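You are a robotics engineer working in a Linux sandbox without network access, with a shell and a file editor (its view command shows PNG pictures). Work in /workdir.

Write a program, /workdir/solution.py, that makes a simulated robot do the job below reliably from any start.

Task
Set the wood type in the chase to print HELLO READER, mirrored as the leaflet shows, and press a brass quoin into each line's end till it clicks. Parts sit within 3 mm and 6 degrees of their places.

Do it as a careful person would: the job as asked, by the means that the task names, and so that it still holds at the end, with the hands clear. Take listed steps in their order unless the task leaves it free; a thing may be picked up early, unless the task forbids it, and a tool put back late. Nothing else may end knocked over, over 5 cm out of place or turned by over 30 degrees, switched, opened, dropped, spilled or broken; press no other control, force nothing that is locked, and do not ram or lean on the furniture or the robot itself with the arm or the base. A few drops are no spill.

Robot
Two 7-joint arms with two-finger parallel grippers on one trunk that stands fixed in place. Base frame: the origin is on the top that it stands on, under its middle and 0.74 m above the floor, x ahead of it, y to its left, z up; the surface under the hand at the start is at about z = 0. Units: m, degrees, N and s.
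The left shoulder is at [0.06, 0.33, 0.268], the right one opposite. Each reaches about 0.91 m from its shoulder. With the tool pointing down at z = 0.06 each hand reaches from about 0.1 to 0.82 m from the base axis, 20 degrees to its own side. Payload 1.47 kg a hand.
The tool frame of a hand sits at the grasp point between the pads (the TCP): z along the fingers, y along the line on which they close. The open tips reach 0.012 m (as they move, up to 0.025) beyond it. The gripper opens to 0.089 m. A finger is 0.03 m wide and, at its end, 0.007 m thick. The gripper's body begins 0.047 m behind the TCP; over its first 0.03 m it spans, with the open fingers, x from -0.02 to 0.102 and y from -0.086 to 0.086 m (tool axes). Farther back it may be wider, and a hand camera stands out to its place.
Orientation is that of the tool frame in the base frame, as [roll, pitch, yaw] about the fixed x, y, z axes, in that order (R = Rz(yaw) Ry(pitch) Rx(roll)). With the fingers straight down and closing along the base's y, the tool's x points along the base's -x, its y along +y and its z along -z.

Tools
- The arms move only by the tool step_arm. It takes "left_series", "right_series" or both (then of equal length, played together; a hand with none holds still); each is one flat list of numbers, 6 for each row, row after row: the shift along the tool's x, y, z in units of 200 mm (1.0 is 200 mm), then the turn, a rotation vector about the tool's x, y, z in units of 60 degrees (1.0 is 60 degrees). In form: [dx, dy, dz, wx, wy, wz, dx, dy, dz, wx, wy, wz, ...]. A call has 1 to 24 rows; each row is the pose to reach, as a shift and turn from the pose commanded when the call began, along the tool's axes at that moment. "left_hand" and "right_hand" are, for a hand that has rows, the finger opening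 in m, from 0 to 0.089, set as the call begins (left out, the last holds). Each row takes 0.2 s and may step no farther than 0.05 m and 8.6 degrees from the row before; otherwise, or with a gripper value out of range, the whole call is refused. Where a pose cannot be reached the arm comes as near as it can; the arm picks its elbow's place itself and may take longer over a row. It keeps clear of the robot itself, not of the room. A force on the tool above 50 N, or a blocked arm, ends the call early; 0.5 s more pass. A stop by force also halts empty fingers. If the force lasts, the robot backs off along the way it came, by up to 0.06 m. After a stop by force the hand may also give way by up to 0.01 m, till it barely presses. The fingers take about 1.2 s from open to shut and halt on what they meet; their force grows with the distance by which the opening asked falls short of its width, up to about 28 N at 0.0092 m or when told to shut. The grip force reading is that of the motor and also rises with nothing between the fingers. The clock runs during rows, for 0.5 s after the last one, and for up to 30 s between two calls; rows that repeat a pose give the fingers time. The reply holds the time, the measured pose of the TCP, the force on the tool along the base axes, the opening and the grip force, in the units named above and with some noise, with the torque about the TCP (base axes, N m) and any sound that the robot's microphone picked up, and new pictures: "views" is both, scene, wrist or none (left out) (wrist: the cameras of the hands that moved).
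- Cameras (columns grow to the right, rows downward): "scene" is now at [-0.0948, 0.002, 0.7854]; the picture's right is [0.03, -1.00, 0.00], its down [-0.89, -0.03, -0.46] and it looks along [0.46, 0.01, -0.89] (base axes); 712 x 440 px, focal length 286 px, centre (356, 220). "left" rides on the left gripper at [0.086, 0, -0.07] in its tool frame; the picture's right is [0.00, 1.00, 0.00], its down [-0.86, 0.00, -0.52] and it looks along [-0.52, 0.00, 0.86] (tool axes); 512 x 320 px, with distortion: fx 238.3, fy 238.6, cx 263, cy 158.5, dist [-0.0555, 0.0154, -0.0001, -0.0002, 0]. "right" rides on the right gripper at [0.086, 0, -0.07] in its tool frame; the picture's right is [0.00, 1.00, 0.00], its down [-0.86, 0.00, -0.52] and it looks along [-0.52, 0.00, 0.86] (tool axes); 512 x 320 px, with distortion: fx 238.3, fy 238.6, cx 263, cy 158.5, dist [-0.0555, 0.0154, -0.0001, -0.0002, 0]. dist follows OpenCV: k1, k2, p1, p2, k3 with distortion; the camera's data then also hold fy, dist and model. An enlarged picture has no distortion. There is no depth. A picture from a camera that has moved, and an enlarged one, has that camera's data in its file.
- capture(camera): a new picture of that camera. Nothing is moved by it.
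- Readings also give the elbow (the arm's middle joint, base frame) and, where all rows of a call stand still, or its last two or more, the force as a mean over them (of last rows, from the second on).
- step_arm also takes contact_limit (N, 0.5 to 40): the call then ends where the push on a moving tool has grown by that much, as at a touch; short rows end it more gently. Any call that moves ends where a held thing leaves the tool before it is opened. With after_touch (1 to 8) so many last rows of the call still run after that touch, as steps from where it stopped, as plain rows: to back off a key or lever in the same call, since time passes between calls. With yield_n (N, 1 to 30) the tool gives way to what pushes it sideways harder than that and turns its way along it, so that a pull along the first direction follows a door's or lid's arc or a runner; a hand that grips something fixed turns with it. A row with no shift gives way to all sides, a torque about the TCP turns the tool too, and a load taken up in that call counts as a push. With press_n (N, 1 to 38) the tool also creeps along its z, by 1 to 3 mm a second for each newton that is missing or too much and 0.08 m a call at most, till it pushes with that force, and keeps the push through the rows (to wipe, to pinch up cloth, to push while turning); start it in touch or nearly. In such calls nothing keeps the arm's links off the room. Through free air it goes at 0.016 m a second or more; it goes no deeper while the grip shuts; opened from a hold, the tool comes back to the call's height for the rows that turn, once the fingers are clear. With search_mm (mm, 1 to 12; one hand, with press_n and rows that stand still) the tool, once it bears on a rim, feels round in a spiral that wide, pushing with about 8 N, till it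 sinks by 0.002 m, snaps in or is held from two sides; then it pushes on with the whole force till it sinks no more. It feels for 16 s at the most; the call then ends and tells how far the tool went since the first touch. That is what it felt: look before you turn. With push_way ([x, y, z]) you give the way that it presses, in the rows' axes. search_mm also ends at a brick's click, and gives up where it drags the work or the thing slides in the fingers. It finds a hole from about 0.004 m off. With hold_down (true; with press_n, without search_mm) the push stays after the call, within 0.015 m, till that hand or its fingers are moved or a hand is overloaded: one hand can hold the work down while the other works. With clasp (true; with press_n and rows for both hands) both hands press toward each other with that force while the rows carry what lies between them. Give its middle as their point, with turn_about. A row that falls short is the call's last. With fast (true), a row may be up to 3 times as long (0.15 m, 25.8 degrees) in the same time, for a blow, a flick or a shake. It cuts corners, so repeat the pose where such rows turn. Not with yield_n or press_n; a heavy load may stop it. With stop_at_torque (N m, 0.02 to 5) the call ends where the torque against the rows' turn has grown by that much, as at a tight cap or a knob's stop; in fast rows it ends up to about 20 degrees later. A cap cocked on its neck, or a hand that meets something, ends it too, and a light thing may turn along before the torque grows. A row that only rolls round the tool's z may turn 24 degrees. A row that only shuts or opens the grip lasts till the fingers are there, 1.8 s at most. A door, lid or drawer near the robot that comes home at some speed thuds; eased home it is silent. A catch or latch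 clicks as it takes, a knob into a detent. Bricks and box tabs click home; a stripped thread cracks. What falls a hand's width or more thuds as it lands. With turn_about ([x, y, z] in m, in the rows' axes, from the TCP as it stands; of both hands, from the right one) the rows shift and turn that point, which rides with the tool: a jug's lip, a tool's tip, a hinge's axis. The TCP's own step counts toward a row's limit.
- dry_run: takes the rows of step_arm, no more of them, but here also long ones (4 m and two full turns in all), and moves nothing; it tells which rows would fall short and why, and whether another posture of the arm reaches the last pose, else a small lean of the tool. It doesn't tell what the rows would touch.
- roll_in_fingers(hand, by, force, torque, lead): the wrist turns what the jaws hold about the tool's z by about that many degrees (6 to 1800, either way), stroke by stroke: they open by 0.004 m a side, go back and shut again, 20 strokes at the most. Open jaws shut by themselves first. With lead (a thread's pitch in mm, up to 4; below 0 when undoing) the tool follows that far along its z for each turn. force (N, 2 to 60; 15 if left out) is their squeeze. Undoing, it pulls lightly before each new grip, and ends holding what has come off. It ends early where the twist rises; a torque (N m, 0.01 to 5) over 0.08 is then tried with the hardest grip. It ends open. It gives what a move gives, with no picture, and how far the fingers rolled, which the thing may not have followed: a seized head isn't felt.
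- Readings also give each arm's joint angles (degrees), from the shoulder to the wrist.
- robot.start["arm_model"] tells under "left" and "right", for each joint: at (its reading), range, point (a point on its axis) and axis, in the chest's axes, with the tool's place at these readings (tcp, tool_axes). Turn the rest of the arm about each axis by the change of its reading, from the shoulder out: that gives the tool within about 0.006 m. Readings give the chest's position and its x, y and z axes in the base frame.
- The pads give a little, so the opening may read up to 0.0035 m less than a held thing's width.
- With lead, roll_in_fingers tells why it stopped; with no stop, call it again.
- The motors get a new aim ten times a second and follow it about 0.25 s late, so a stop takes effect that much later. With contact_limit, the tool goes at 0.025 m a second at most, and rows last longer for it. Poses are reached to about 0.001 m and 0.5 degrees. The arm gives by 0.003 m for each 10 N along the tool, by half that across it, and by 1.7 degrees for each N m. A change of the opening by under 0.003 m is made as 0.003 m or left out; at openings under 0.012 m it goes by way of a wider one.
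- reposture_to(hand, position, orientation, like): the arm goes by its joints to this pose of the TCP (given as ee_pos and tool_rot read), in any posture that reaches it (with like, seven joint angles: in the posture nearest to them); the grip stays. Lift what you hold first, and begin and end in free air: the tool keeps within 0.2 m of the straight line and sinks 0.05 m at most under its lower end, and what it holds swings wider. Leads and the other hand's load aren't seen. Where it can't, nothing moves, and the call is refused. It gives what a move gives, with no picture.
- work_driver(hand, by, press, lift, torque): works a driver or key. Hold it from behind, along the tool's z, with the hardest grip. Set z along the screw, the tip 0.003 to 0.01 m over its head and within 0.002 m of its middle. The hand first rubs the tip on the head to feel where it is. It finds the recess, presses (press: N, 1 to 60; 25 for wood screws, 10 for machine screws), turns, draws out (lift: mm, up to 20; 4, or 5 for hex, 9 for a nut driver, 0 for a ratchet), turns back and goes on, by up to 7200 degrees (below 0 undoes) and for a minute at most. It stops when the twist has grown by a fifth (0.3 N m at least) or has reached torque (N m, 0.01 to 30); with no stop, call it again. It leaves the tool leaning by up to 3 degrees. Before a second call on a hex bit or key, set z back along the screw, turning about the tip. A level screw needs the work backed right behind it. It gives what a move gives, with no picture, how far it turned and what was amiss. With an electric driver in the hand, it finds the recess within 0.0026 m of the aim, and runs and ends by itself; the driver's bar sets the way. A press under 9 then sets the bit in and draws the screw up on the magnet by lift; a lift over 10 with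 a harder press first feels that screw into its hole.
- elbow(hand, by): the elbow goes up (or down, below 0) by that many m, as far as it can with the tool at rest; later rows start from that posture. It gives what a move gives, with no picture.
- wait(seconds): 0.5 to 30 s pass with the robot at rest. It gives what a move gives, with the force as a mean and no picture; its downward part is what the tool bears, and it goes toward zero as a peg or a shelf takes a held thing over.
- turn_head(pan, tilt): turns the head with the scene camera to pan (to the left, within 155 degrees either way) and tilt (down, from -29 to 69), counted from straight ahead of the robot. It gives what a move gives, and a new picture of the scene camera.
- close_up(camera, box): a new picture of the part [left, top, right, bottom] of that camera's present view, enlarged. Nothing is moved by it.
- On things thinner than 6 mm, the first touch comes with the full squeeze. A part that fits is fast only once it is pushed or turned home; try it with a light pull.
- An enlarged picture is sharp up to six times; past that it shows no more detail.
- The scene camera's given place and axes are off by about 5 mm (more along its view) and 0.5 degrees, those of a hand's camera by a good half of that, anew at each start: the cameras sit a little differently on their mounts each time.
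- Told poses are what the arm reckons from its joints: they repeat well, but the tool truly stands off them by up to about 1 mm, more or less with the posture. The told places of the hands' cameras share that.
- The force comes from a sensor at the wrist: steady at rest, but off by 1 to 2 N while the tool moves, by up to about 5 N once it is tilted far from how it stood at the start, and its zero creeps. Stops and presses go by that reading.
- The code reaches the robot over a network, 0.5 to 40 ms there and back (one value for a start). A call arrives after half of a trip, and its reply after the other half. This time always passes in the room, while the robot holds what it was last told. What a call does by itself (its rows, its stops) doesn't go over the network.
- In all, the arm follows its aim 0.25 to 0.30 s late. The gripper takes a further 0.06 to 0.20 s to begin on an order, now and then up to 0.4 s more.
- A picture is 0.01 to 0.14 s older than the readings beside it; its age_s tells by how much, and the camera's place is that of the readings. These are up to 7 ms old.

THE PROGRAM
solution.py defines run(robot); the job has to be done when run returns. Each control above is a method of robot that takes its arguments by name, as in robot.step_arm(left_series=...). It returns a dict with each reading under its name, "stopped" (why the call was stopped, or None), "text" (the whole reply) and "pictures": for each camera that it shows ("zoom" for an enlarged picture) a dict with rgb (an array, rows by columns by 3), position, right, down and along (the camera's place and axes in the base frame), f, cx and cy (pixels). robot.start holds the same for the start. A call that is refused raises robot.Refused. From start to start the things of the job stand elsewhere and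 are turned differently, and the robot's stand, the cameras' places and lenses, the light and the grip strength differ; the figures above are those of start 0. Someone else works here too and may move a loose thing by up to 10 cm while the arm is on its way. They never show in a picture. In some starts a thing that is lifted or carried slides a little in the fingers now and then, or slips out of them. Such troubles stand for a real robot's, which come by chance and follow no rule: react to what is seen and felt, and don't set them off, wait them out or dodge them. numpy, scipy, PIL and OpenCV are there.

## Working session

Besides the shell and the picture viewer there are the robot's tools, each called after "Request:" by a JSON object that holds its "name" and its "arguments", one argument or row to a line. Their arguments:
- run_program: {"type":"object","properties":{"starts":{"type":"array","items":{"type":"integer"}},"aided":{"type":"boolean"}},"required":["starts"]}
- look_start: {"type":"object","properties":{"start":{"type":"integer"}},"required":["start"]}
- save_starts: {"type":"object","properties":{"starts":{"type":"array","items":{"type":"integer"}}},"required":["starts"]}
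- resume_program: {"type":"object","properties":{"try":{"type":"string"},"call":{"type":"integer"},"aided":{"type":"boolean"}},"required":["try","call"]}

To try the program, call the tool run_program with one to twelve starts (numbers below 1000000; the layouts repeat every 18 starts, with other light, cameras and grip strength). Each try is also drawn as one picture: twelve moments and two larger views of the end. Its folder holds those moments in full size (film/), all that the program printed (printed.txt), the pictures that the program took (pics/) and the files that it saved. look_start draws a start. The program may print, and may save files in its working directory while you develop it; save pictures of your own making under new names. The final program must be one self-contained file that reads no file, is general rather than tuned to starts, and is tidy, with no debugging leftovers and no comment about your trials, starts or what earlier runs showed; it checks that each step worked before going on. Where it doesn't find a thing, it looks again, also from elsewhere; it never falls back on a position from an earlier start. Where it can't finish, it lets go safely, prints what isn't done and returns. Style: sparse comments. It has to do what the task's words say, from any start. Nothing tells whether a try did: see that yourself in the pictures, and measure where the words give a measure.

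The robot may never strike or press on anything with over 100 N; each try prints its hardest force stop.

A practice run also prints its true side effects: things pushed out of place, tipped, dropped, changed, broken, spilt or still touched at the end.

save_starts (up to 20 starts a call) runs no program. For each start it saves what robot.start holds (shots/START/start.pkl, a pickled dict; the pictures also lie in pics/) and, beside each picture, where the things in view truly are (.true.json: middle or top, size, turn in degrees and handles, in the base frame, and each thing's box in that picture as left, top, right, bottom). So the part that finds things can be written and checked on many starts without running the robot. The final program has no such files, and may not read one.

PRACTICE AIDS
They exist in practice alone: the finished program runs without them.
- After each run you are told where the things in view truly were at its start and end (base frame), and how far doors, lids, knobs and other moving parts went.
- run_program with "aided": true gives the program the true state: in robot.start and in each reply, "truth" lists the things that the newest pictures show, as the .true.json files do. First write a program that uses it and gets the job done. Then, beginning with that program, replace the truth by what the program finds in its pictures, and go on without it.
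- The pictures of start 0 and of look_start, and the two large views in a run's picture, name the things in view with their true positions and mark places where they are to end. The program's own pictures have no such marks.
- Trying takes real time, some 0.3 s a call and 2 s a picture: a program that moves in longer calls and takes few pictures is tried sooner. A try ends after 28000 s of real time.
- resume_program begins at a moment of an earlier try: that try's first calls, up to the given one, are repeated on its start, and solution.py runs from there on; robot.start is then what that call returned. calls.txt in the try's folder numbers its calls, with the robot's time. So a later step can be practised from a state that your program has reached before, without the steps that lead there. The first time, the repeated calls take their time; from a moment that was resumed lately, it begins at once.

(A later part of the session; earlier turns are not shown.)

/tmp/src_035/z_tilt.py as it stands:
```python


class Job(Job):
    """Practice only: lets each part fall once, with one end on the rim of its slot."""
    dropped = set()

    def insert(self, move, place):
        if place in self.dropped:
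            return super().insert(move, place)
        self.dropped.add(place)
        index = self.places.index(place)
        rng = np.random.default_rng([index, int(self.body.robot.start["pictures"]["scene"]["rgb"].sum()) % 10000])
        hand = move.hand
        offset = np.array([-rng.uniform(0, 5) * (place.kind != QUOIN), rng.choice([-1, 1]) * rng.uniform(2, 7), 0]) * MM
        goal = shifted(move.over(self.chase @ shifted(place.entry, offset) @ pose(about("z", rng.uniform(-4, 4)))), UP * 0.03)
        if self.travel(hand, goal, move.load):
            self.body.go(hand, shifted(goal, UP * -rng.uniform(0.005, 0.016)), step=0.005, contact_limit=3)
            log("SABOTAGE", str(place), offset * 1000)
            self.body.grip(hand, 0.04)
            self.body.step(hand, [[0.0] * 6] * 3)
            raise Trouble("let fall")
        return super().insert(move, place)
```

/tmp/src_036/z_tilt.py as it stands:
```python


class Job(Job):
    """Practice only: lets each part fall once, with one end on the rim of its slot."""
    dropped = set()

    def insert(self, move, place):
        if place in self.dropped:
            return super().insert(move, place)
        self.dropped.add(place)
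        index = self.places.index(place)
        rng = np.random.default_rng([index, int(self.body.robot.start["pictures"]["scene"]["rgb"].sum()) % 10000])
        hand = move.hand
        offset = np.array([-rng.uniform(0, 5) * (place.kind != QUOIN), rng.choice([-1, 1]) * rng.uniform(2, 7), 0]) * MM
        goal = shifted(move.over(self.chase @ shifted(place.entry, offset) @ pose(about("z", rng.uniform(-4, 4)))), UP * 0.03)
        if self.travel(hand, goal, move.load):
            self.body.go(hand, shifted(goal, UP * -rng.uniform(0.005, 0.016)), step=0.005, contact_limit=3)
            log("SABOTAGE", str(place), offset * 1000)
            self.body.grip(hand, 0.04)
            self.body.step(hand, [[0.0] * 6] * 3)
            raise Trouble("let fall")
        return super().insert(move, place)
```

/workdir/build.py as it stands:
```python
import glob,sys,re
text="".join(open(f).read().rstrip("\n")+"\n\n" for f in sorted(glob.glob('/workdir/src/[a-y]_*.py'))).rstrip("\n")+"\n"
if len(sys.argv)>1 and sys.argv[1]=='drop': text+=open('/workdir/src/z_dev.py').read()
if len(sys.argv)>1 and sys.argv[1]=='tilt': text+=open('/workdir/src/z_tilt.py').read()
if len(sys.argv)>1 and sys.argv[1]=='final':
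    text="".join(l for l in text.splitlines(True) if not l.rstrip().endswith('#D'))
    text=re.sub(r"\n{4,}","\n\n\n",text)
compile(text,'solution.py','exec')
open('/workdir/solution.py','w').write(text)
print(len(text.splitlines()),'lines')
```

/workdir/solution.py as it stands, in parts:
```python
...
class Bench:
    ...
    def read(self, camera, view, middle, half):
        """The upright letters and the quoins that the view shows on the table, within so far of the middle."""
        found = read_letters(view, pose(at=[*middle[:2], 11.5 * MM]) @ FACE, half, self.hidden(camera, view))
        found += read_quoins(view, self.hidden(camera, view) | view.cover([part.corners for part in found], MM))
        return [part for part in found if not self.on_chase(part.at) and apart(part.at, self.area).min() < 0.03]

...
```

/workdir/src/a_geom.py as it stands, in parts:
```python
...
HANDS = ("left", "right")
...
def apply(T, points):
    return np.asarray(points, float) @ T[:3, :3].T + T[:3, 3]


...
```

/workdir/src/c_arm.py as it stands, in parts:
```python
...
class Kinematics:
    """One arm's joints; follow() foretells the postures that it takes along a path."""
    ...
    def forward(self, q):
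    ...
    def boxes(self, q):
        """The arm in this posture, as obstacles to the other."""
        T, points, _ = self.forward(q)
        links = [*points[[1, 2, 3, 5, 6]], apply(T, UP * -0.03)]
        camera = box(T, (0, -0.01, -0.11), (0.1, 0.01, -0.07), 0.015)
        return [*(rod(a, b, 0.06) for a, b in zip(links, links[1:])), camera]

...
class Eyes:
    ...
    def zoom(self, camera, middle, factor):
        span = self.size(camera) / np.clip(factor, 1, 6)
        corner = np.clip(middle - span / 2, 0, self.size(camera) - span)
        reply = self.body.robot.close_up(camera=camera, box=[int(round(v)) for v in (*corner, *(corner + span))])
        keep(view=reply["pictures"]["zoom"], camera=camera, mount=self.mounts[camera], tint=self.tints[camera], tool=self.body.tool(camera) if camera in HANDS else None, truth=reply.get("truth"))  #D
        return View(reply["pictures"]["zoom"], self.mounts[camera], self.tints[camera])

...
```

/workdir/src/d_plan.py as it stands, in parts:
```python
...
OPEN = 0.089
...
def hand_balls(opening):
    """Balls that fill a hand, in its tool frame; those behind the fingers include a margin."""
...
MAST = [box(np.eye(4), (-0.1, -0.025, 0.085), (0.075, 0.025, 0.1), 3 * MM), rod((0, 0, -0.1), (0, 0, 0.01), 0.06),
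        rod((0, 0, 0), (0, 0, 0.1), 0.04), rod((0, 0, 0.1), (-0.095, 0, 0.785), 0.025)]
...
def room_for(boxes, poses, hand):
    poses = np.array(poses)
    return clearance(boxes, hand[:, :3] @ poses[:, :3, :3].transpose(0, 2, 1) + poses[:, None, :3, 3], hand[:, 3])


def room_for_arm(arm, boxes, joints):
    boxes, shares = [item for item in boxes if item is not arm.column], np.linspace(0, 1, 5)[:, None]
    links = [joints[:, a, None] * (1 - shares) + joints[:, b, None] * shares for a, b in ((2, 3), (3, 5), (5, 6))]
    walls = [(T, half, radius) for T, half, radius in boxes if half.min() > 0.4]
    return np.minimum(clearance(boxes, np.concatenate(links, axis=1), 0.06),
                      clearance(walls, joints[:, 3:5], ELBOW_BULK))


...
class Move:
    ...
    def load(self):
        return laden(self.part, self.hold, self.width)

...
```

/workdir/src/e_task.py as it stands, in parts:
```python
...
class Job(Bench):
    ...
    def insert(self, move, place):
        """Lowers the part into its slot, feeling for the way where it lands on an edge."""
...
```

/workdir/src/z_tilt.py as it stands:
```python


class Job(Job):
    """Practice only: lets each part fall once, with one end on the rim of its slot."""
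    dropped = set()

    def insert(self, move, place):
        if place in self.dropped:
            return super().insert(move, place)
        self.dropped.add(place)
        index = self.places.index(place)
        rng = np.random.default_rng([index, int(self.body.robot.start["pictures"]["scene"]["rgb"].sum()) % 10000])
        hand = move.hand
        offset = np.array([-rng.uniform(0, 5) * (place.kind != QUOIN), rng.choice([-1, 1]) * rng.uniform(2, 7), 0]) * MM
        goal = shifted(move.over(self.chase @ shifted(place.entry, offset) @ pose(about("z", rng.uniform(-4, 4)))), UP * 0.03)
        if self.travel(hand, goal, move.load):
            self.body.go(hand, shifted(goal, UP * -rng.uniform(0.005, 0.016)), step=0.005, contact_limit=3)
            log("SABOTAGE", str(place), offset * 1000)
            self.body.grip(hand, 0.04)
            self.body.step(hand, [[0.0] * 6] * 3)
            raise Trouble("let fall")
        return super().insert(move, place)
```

View /workdir/runs/036_start3012/film.png

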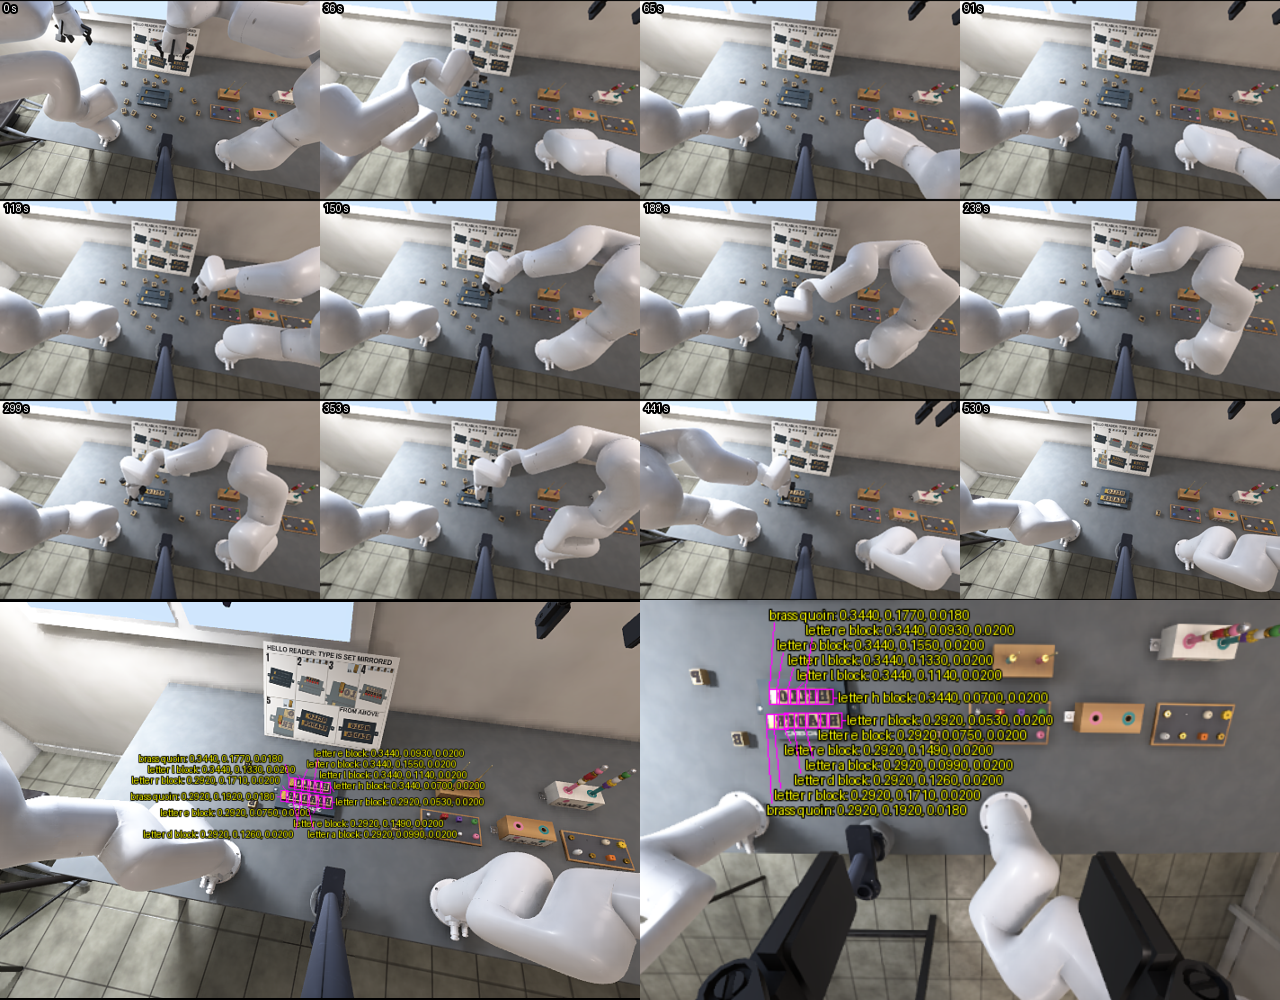

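```bash
cd /workdir && cat /tmp/src_036/[a-y]_*.py > /dev/null && python - <<'E'
import glob
text="".join(open(f).read().rstrip("\n")+"\n\n" for f in sorted(glob.glob('/tmp/src_036/[a-y]_*.py'))).rstrip("\n")+"\n"
open('/workdir/solution.py','w').write(text)
E
grep -n "#D" solution.py | cut -c1-170 | head -24
```

```text
128:import pickle, time  #D
129:LOG, CLOCK = [], [time.time(), None]  #D
130:def keep(**item):  #D
131:    item["view"] = dict(item["view"], rgb=cv2.imencode(".png", item["view"]["rgb"])[1]) if "view" in item else None  #D
132:    LOG.append(item)  #D
133:def log(*words):  #D
134:    show = lambda w: "%.3f" % w if isinstance(w, float) else ("(%.1f %.1f %.1f y%.1f)" % (*w[:3, 3] * 1000, heading(w[:3, 0])) if getattr(w, "shape", 0) == (4, 4) els
135:    with open("trace.txt", "a") as f: print("[%d p%d t%.0f]" % (time.time() - CLOCK[0], len(LOG), CLOCK[1].state["time_s"] if CLOCK[1] else 0), *map(show, words), fil
879:        if self.state["stopped"] and "contact_limit" not in options: log("  STOP", self.state["stopped"], self.force(hand))  #D
880:        if "heard" in self.state: log("  heard", self.state["heard"])  #D
913:            log("press", force, self.tool(hand)[2, 3] * 1000, self.force(hand), self.clicked)  #D
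929:            log("  leap", T, np.degrees(self.joints(hand)).round(), gap(self.tool(hand), T)[0] < 0.01)  #D
959:        if "fall short" in reply["text"]: log("DRY", reply["text"])  #D
997:        keep(view=reply["pictures"]["zoom"], camera=camera, mount=self.mounts[camera], tint=self.tints[camera], tool=self.body.tool(camera) if camera in HANDS else No
1336:        CLOCK[1] = self.body  #D
1379:                told = self.body.arms[hand].follow(self.body.joints(hand), path)[0]  #D
1382:                log("  travel", hand[0], len(path), np.degrees(self.body.joints(hand)).round(), np.degrees(told - self.body.joints(hand)).round(), stopped or "")  #D
1410:                log("  retrace", count)  #D
1418:        keep(noway=(hand, self.body.joints(hand), tool, shape, self.obstacles(hand)), start={k: v for k, v in self.body.robot.start.items() if k != "pictures"}); log
1469:                log("chase", camera, [round(f[1], 2) for f in fits], T, share)  #D
1479:        log("leaflet", inv(self.chase) @ self.leaflet)  #D
1491:                    log("clutter", camera, T, size * 1000)  #D
1509:            log("calibration view", hand, goal, T, share)  #D
1518:            log("mount", hand, self.chase, self.eyes.mounts[hand][:3, 3] * 1000, rotvec(self.eyes.mounts[hand][:3, :3]) * 1000, _)  #D
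```

Request:
{"name": "run_program", "arguments": {
  "starts": [3012]
}}

```text
start 3012: the program ran to its end; ended at 516 s after 347 calls; force stops 0; side effects: none; picture: runs/038_start3012/film.png
truly, at the start (base frame, m): letter h block middle [0.189, 0.282, 0.012], turned -63.0 degrees; letter e block middle [0.451, 0.073, 0.012], turned 44.0 degrees; letter l block middle [0.189, 0.097, 0.012], turned 155.0 degrees; letter l block middle [0.112, 0.109, 0.012], turned 170.0 degrees; letter o block middle [0.408, 0.137, 0.012], turned 102.0 degrees; letter r block middle [0.185, 0.219, 0.012], turned 75.0 degrees; letter e block middle [0.531, 0.386, 0.012], turned -59.0 degrees; letter a block middle [0.199, -0.072, 0.012], turned -19.0 degrees; letter d block middle [0.377, 0.492, 0.012], turned -176.0 degrees; letter e block middle [0.33, -0.137, 0.012], turned 117.0 degrees; letter r block middle [0.429, 0.204, 0.012], turned -67.0 degrees; brass quoin middle [0.404, -0.05, 0.008], turned 79.0 degrees; brass quoin middle [0.486, 0.132, 0.008], turned -25.0 degrees; type leaflet middle [0.628, 0.115, 0.133], turned -91.0 degrees; letter p block middle [0.387, 0.345, 0.012], turned -89.0 degrees; letter f block middle [0.253, -0.165, 0.012], turned -95.0 degrees
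truly, at the end (base frame, m): letter h block middle [0.344, 0.07, 0.02], turned -90.0 degrees; letter e block middle [0.292, 0.149, 0.02], turned -90.0 degrees; letter l block middle [0.344, 0.113, 0.02], turned -90.0 degrees; letter l block middle [0.344, 0.133, 0.02], turned -90.0 degrees; letter o block middle [0.344, 0.155, 0.02], turned -90.0 degrees; letter r block middle [0.292, 0.053, 0.02], turned -90.0 degrees; letter e block middle [0.292, 0.075, 0.02], turned -90.0 degrees; letter a block middle [0.292, 0.099, 0.02], turned -90.0 degrees; letter d block middle [0.292, 0.126, 0.02], turned -90.0 degrees; letter e block middle [0.344, 0.093, 0.02], turned -90.0 degrees; letter r block middle [0.292, 0.171, 0.02], turned -90.0 degrees; brass quoin middle [0.344, 0.177, 0.018], turned 90.0 degrees; brass quoin middle [0.292, 0.192, 0.018], turned 90.0 degrees
the E of READER: stopped on the way: stopped in row 8 (right hand): the held thing left the tool; the commanded pose is now the measured one
Both lines are set and locked.
```

```bash
cd /workdir && awk '{print}' runs/036_start3012/calls.txt | awk '$2>385 && $2<490' | awk '{printf "%s:%s:%s  ", $1,$2,substr($4,1,5)}' | fold -w 200; echo; head -3 runs/036_start3012/calls.txt; ls runs/036_start3012/film
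```

```text
255:387.1:step_  256:388.5:step_  257:389.6:step_  258:389.7:dry_r  259:393.0:step_  260:393.0:close  261:395.5:step_  262:398.0:step_  263:398.9:step_  264:400.5:step_  265:400.5:close  266:400.6:dry
_r  267:404.5:step_  268:405.4:elbow  269:405.4:dry_r  270:409.2:step_  271:409.2:close  272:412.0:step_  273:413.3:step_  274:414.5:step_  275:414.5:dry_r  276:418.3:step_  277:418.3:close  278:420.3
:step_  279:421.1:step_  280:422.3:step_  281:423.0:step_  282:424.8:step_  283:427.1:step_  284:428.0:step_  285:429.6:step_  286:429.6:close  287:429.7:dry_r  288:432.2:step_  289:432.2:close  290:4
35.0:step_  291:436.4:step_  292:437.7:step_  293:437.8:dry_r  294:440.7:step_  295:440.7:close  296:443.2:step_  297:445.3:step_  298:446.3:step_  299:447.8:step_  300:447.8:close  301:447.9:dry_r  3
02:449.6:step_  303:449.6:close  304:452.4:step_  305:453.8:step_  306:454.9:step_  307:455.0:dry_r  308:456.9:step_  309:456.9:close  310:459.3:step_  311:461.3:step_  312:462.2:step_  313:463.8:step
_  314:463.8:close  315:463.9:dry_r  316:465.2:step_  317:465.2:close  318:468.1:dry_r  319:471.5:step_  320:471.6:dry_r  321:476.9:step_  322:476.9:close  323:479.9:step_  324:481.2:step_  325:482.4:
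step_  326:482.5:dry_r  327:486.6:step_  328:489.0:step_  
1 1.4 s step_arm
2 3.0 s step_arm
3 3.0 s dry_run
00_0s.png
01_36s.png
02_65s.png
03_91s.png
04_118s.png
05_150s.png
06_188s.png
07_238s.png
08_299s.png
09_353s.png
10_441s.png
11_530s.png
```

```bash
cd /workdir && awk '($2>235 && $2<388) || $2>485' runs/036_start3012/calls.txt | awk '{printf "%s:%s:%s  ", $1,$2,substr($4,1,2)}' | fold -w 200; echo; python - <<'E'
import glob,json
for j in sorted(glob.glob('/workdir/runs/036_start3012/pics/*zoom.json'))[-62:]:
    d=json.load(open(j)); print(j[-13:-10],[round(v,2) for v in d['position']],end=' | ')
E
```

```text
158:238.3:st  159:240.2:st  160:240.2:cl  161:242.6:st  162:244.8:st  163:245.9:st  164:247.4:st  165:247.4:cl  166:247.5:dr  167:248.8:st  168:248.8:cl  169:250.2:dr  170:252.3:st  171:252.3:cl  172:
255.3:st  173:256.5:st  174:257.6:st  175:257.7:dr  176:261.2:st  177:263.6:st  178:264.8:st  179:266.3:st  180:266.4:dr  181:269.1:st  182:269.1:cl  183:272.2:st  184:273.6:st  185:274.7:st  186:274.
7:dr  187:277.1:st  188:277.1:cl  189:279.5:st  190:280.7:st  191:281.6:st  192:283.1:st  193:284.7:st  194:285.9:st  195:287.0:st  196:288.2:st  197:289.3:st  198:290.5:st  199:291.6:st  200:292.9:st
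  201:294.1:st  202:294.2:dr  203:299.4:st  204:304.5:st  205:306.1:st  206:306.1:cl  207:308.9:st  208:310.3:st  209:311.4:st  210:312.6:st  211:312.6:dr  212:314.8:st  213:314.8:dr  214:315.2:dr  21
5:316.3:dr  216:321.4:st  217:326.6:st  218:328.5:st  219:328.5:cl  220:328.8:cl  221:329.8:dr  222:335.0:st  223:340.1:st  224:342.1:st  225:342.1:cl  226:344.9:st  227:346.0:st  228:347.3:st  229:34
7.4:dr  230:352.7:st  231:353.9:st  232:353.9:cl  233:356.3:st  234:358.2:st  235:359.4:st  236:360.9:st  237:360.9:cl  238:361.0:dr  239:363.2:st  240:363.2:cl  241:366.0:st  242:367.4:st  243:368.5:
st  244:368.5:dr  245:373.9:st  246:373.9:cl  247:376.3:st  248:378.3:st  249:379.8:st  250:381.3:st  251:381.3:cl  252:381.4:dr  253:384.3:st  254:384.3:cl  255:387.1:st  327:486.6:st  328:489.0:st  
329:490.1:st  330:491.7:st  331:491.8:dr  332:494.5:st  333:494.6:cl  334:497.6:st  335:499.1:st  336:500.3:st  337:500.3:dr  338:505.7:st  339:507.4:st  340:507.4:cl  341:509.5:st  342:510.3:st  343:
511.7:st  344:513.5:st  345:514.5:st  346:515.8:st  347:517.6:st  348:518.8:st  349:520.1:st  350:521.5:st  351:521.5:dr  352:523.0:st  353:523.0:cl  354:523.1:dr  355:524.3:st  356:524.3:cl  357:524.
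4:dr  358:527.9:st  359:529.6:el  
055 [0.34, 0.24, 0.69] | 056 [0.34, 0.24, 0.69] | 057 [0.34, 0.24, 0.69] | 058 [0.34, 0.24, 0.69] | 059 [0.34, -0.24, 0.69] | 060 [0.34, -0.24, 0.69] | 062 [0.34, -0.24, 0.69] | 063 [0.34, -0.24, 0.69] | 072 [0.22, 0.21, 0.15] | 075 [0.23, 0.21, 0.16] | 082 [0.34, -0.01, 0.14] | 088 [0.34, -0.01, 0.17] | 092 [0.37, -0.22, 0.16] | 102 [0.41, -0.16, 0.34] | 103 [0.41, -0.16, 0.34] | 106 [0.39, -0.19, 0.16] | 110 [0.39, -0.19, 0.34] | 111 [0.39, -0.19, 0.34] | 116 [0.26, -0.12, 0.16] | 124 [0.34, 0.02, 0.14] | 130 [0.34, 0.01, 0.17] | 133 [0.27, 0.06, 0.16] | 140 [0.34, 0.21, 0.14] | 146 [0.34, 0.21, 0.17] | 149 [0.04, 0.12, 0.16] | 158 [0.34, 0.06, 0.15] | 163 [0.34, 0.05, 0.17] | 167 [0.49, 0.16, 0.15] | 179 [0.18, 0.2, 0.16] | 187 [0.34, 0.08, 0.14] | 192 [0.34, 0.07, 0.17] | 195 [0.35, 0.05, 0.29] | 199 [0.38, -0.18, 0.11] | 211 [0.37, -0.13, 0.16] | 217 [0.34, 0.1, 0.15] | 237 [0.16, 0.13, 0.16] | 251 [0.14, 0.04, 0.31] | 252 [0.14, 0.04, 0.31] | 258 [0.17, 0.13, 0.16] | 266 [0.29, 0.15, 0.15] | 271 [0.29, 0.14, 0.17] | 274 [0.51, 0.13, 0.16] | 281 [0.29, 0.0, 0.15] | 286 [0.29, -0.01, 0.17] | 289 [0.28, -0.1, 0.16] | 295 [0.29, 0.02, 0.14] | 301 [0.29, 0.02, 0.17] | 307 [0.47, 0.5, 0.16] | 314 [0.29, 0.22, 0.14] | 323 [0.29, 0.22, 0.17] | 326 [0.48, 0.47, 0.16] | 333 [0.29, 0.25, 0.14] | 338 [0.29, 0.24, 0.17] | 341 [0.39, 0.29, 0.16] | 347 [0.29, 0.27, 0.14] | 352 [0.29, 0.26, 0.17] | 356 [0.29, 0.19, 0.28] | 361 [0.36, 0.19, 0.11] | 373 [0.43, 0.2, 0.16] | 380 [0.29, 0.12, 0.15] | 394 [0.35, 0.05, 0.28] | 397 [0.29, 0.05, 0.28] | 
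```

```bash
cd /workdir && cat > solution.py <<'E'
def run(robot):
    print(robot.start["text"][:1500])
    robot.capture(camera="scene")
E
```

```text
(no output)
```

Request:
{"name": "resume_program", "arguments": {
  "try": "036_start3012",
  "call": 212
}}

```text
start 3012: the program ran to its end; ended at 315 s after 1 calls; force stops 0; side effects: none; picture: runs/039_start3012/film.png
truly, at the start (base frame, m): letter h block middle [0.189, 0.282, 0.012], turned -63.0 degrees; letter e block middle [0.451, 0.073, 0.012], turned 44.0 degrees; letter l block middle [0.189, 0.097, 0.012], turned 155.0 degrees; letter l block middle [0.112, 0.109, 0.012], turned 170.0 degrees; letter o block middle [0.408, 0.137, 0.012], turned 102.0 degrees; letter r block middle [0.185, 0.219, 0.012], turned 75.0 degrees; letter e block middle [0.531, 0.386, 0.012], turned -59.0 degrees; letter a block middle [0.199, -0.072, 0.012], turned -19.0 degrees; letter d block middle [0.377, 0.492, 0.012], turned -176.0 degrees; letter e block middle [0.33, -0.137, 0.012], turned 117.0 degrees; letter r block middle [0.429, 0.204, 0.012], turned -67.0 degrees; brass quoin middle [0.404, -0.05, 0.008], turned 79.0 degrees; brass quoin middle [0.486, 0.132, 0.008], turned -25.0 degrees; type leaflet middle [0.628, 0.115, 0.133], turned -91.0 degrees; letter p block middle [0.387, 0.345, 0.012], turned -89.0 degrees; letter f block middle [0.253, -0.165, 0.012], turned -95.0 degrees
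truly, at the end (base frame, m): letter h block middle [0.344, 0.07, 0.02], turned -90.0 degrees; letter e block middle [0.451, 0.073, 0.012], turned 44.0 degrees; letter l block middle [0.344, 0.114, 0.02], turned -90.0 degrees; letter l block middle [0.344, 0.133, 0.02], turned -90.0 degrees; letter o block middle [0.344, 0.155, 0.02], turned -90.0 degrees; letter r block middle [0.193, 0.211, 0.012], turned 74.0 degrees; letter e block middle [0.531, 0.386, 0.012], turned -59.0 degrees; letter a block middle [0.199, -0.072, 0.012], turned -19.0 degrees; letter d block middle [0.377, 0.492, 0.012], turned -176.0 degrees; letter e block middle [0.344, 0.093, 0.02], turned -90.0 degrees; letter r block middle [0.429, 0.204, 0.012], turned -67.0 degrees; brass quoin middle [0.344, 0.177, 0.018], turned 90.0 degrees; brass quoin middle [0.486, 0.132, 0.008], turned -25.0 degrees; letter b block middle [0.253, 0.285, 0.012], turned -90.0 degrees; letter p block middle [0.387, 0.345, 0.012], turned -89.0 degrees; letter f block middle [0.253, -0.165, 0.012], turned -95.0 degrees
time_s: 314.8
left_ee_pos: [0.2698, 0.239, 0.6002]
left_tool_rot: [180.0, -11.9, -0.1]
left_contact_force: [-0.2, -0.8, -0.4]
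left_ft_torque: [0.12, -0.04, 0.03]
left_opening: 0.0888
left_gripper_force: 0.0
left_joint angles: [2.0, -31.9, 10.7, 80.3, 3.7, 119.4, 13.7]
left_elbow: [-0.0511, 0.324, 0.544]
right_ee_pos: [0.1799, 0.203, 0.1442]
right_tool_rot: [-180.0, -4.9, -104.8]
right_contact_force: [-0.8, 0.3, 0.8]
right_ft_torque: [-0.02, -0.03, 0.01]
right_opening: 0.0888
right_gripper_force: 0.4
right_joint angles: [28.1, 39.7, 62.4, 98.1, -35.9, 70.8, -154.6]
right_elbow: [0.2199, -0.1922, 0.478]
right joints allow a turn about the tool's z of: [60.0, -30.0]
chest position: [0.0, 0.0002, 0.2679]
chest axes: [[1.0, 0.0, 0.0001], [0.0, 1.0, 0.0], [-0.0001, 0.0, 1.0]]
head pan, tilt: [10.0, 62.1]
stops so far: 1
stopped in row 5 (left hand): the arm was blocked (arm near the other arm); the commanded pose is now the measured one
```

```bash
cd /workdir && python build.py >/dev/null; ls runs/039_start3012/pics runs/039_start3012/film; python - <<'E'
import sys,pickle,numpy as np
sys.path.insert(0,'/workdir')
from solution import *
st=pickle.load(open('/workdir/shots/6/start.pkl','rb'))
A={h:Kinematics(st,h) for h in HANDS}
ql=np.radians([2.0,-31.9,10.7,80.3,3.7,119.4,13.7]); qr=np.radians([28.1,39.7,62.4,98.1,-35.9,70.8,-154.6])
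np.set_printoptions(precision=3,suppress=True)
Tl,pl,_=A['left'].forward(ql); Tr,pr,_=A['right'].forward(qr)
print(pl,Tl[:3,3]); print(pr,Tr[:3,3])
print(room_for_arm(A['right'],A['left'].boxes(ql),pr[None]), room_for(A['left'].boxes(ql),[Tr],hand_balls(OPEN)))
print(room_for_arm(A['right'],MAST,pr[None]))
tips=apply(Tl,[[0,s*0.048,0.0245] for s in (-1,1)]); print(tips)
for a,b in ((3,5),(5,6)):
    seg=np.linspace(pr[a],pr[b],30); print(np.linalg.norm(seg[:,None]-tips,axis=2).min())
E
```

```text
runs/039_start3012/film:
00_0s.png
01_28s.png
02_50s.png
03_75s.png
04_96s.png
05_118s.png
06_140s.png
07_167s.png
08_199s.png
09_238s.png
10_281s.png
11_315s.png

runs/039_start3012/pics:
245_scene.json
245_scene.png
[[ 0.06   0.33   0.268]
 [ 0.06   0.33   0.268]
 [-0.095  0.335  0.517]
 [-0.051  0.324  0.544]
 [-0.102  0.328  0.602]
 [ 0.146  0.257  0.826]
 [ 0.239  0.239  0.747]] [0.27  0.239 0.6  ]
[[ 0.06  -0.33   0.268]
 [ 0.06  -0.33   0.268]
 [ 0.225 -0.242  0.493]
 [ 0.22  -0.192  0.478]
 [ 0.262 -0.159  0.534]
 [ 0.2    0.149  0.396]
 [ 0.184  0.215  0.294]] [0.18  0.203 0.144]
[0.012] [0.012]
[0.012]
[[0.275 0.287 0.576]
 [0.275 0.191 0.576]]
0.19929093588508756
0.19929093588508756
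```

View /workdir/runs/039_start3012/film.png

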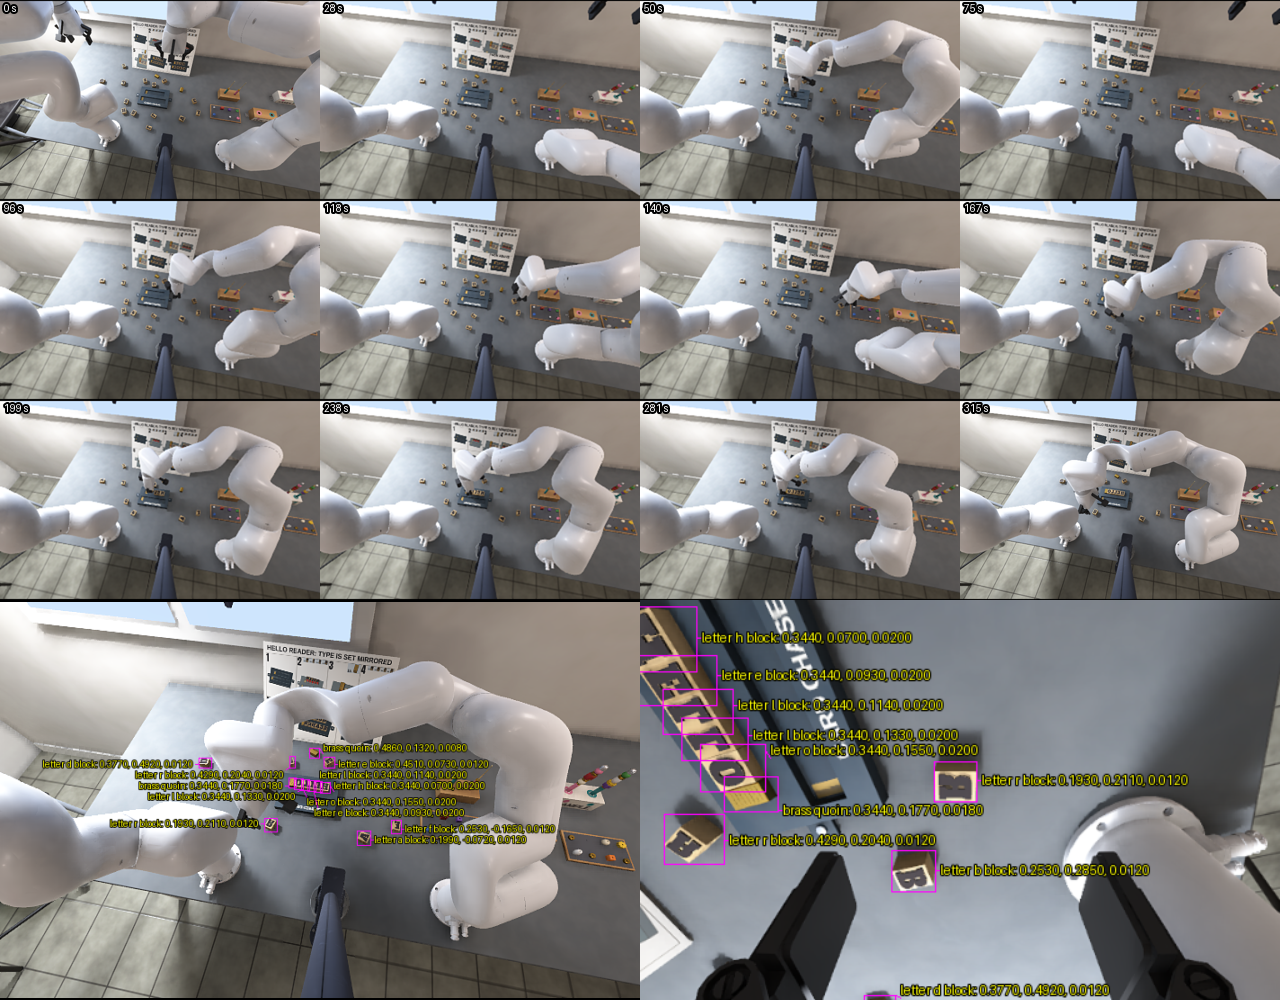

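```bash
cd /workdir && python build.py final && awk 'length>120' solution.py | wc -l && rm -rf /tmp/src_040 && cp -r src /tmp/src_040 && cp solution.py /tmp/final_040.py && md5sum solution.py && diff /tmp/final_036.py solution.py
```

```text
2030 lines
0
741ec9aa902baceb97e18377219bca04  solution.py
243c243
<         self.shape = SHAPES[kind]
---
>         self.shape, self.inspected = SHAPES[kind], False
598a599,610
> def right_way_up(view, T):
>     """An H's pose, turned so that its shorter counter is the upper one."""
>     face = fit_face(view, "H", T, freedom((2, 2, 0), (0, 0, 3)), 0.45).T @ FACE
>     strip = np.stack(np.meshgrid(np.linspace(-1, 1, 11), np.linspace(0, 7.8, 79), [-0.75]), -1).reshape(-1, 3) * MM
>     lengths = []
>     for half in (np.eye(4), HALF_TURN):
>         wood = sample(view.warmth, view.project(apply(face @ half, strip))).reshape(79, -1).mean(1)
>         wood -= wood[:10].mean()
>         lengths.append(np.clip(wood / max(np.percentile(wood, 75), 0.01), 0, 1).sum())
>     return T if lengths[0] <= lengths[1] else T @ HALF_TURN
> 
> 
1781c1793,1795
<         if (part.symmetric or part.kind == "H" and part.grain < 0.6 * MM) and gap(seen.T @ HALF_TURN, part.T)[1] < 30:
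---
>         if part.kind == "H" and seen.upright and not part.inspected:
>             seen.T = right_way_up(self.eyes.look(hand, apply(seen.T, seen.shape.corners * 1.2)), seen.T)
>         elif (part.symmetric or part.kind == "H") and gap(seen.T @ HALF_TURN, part.T)[1] < 30:
1782a1797
>         seen.inspected = seen.upright
```

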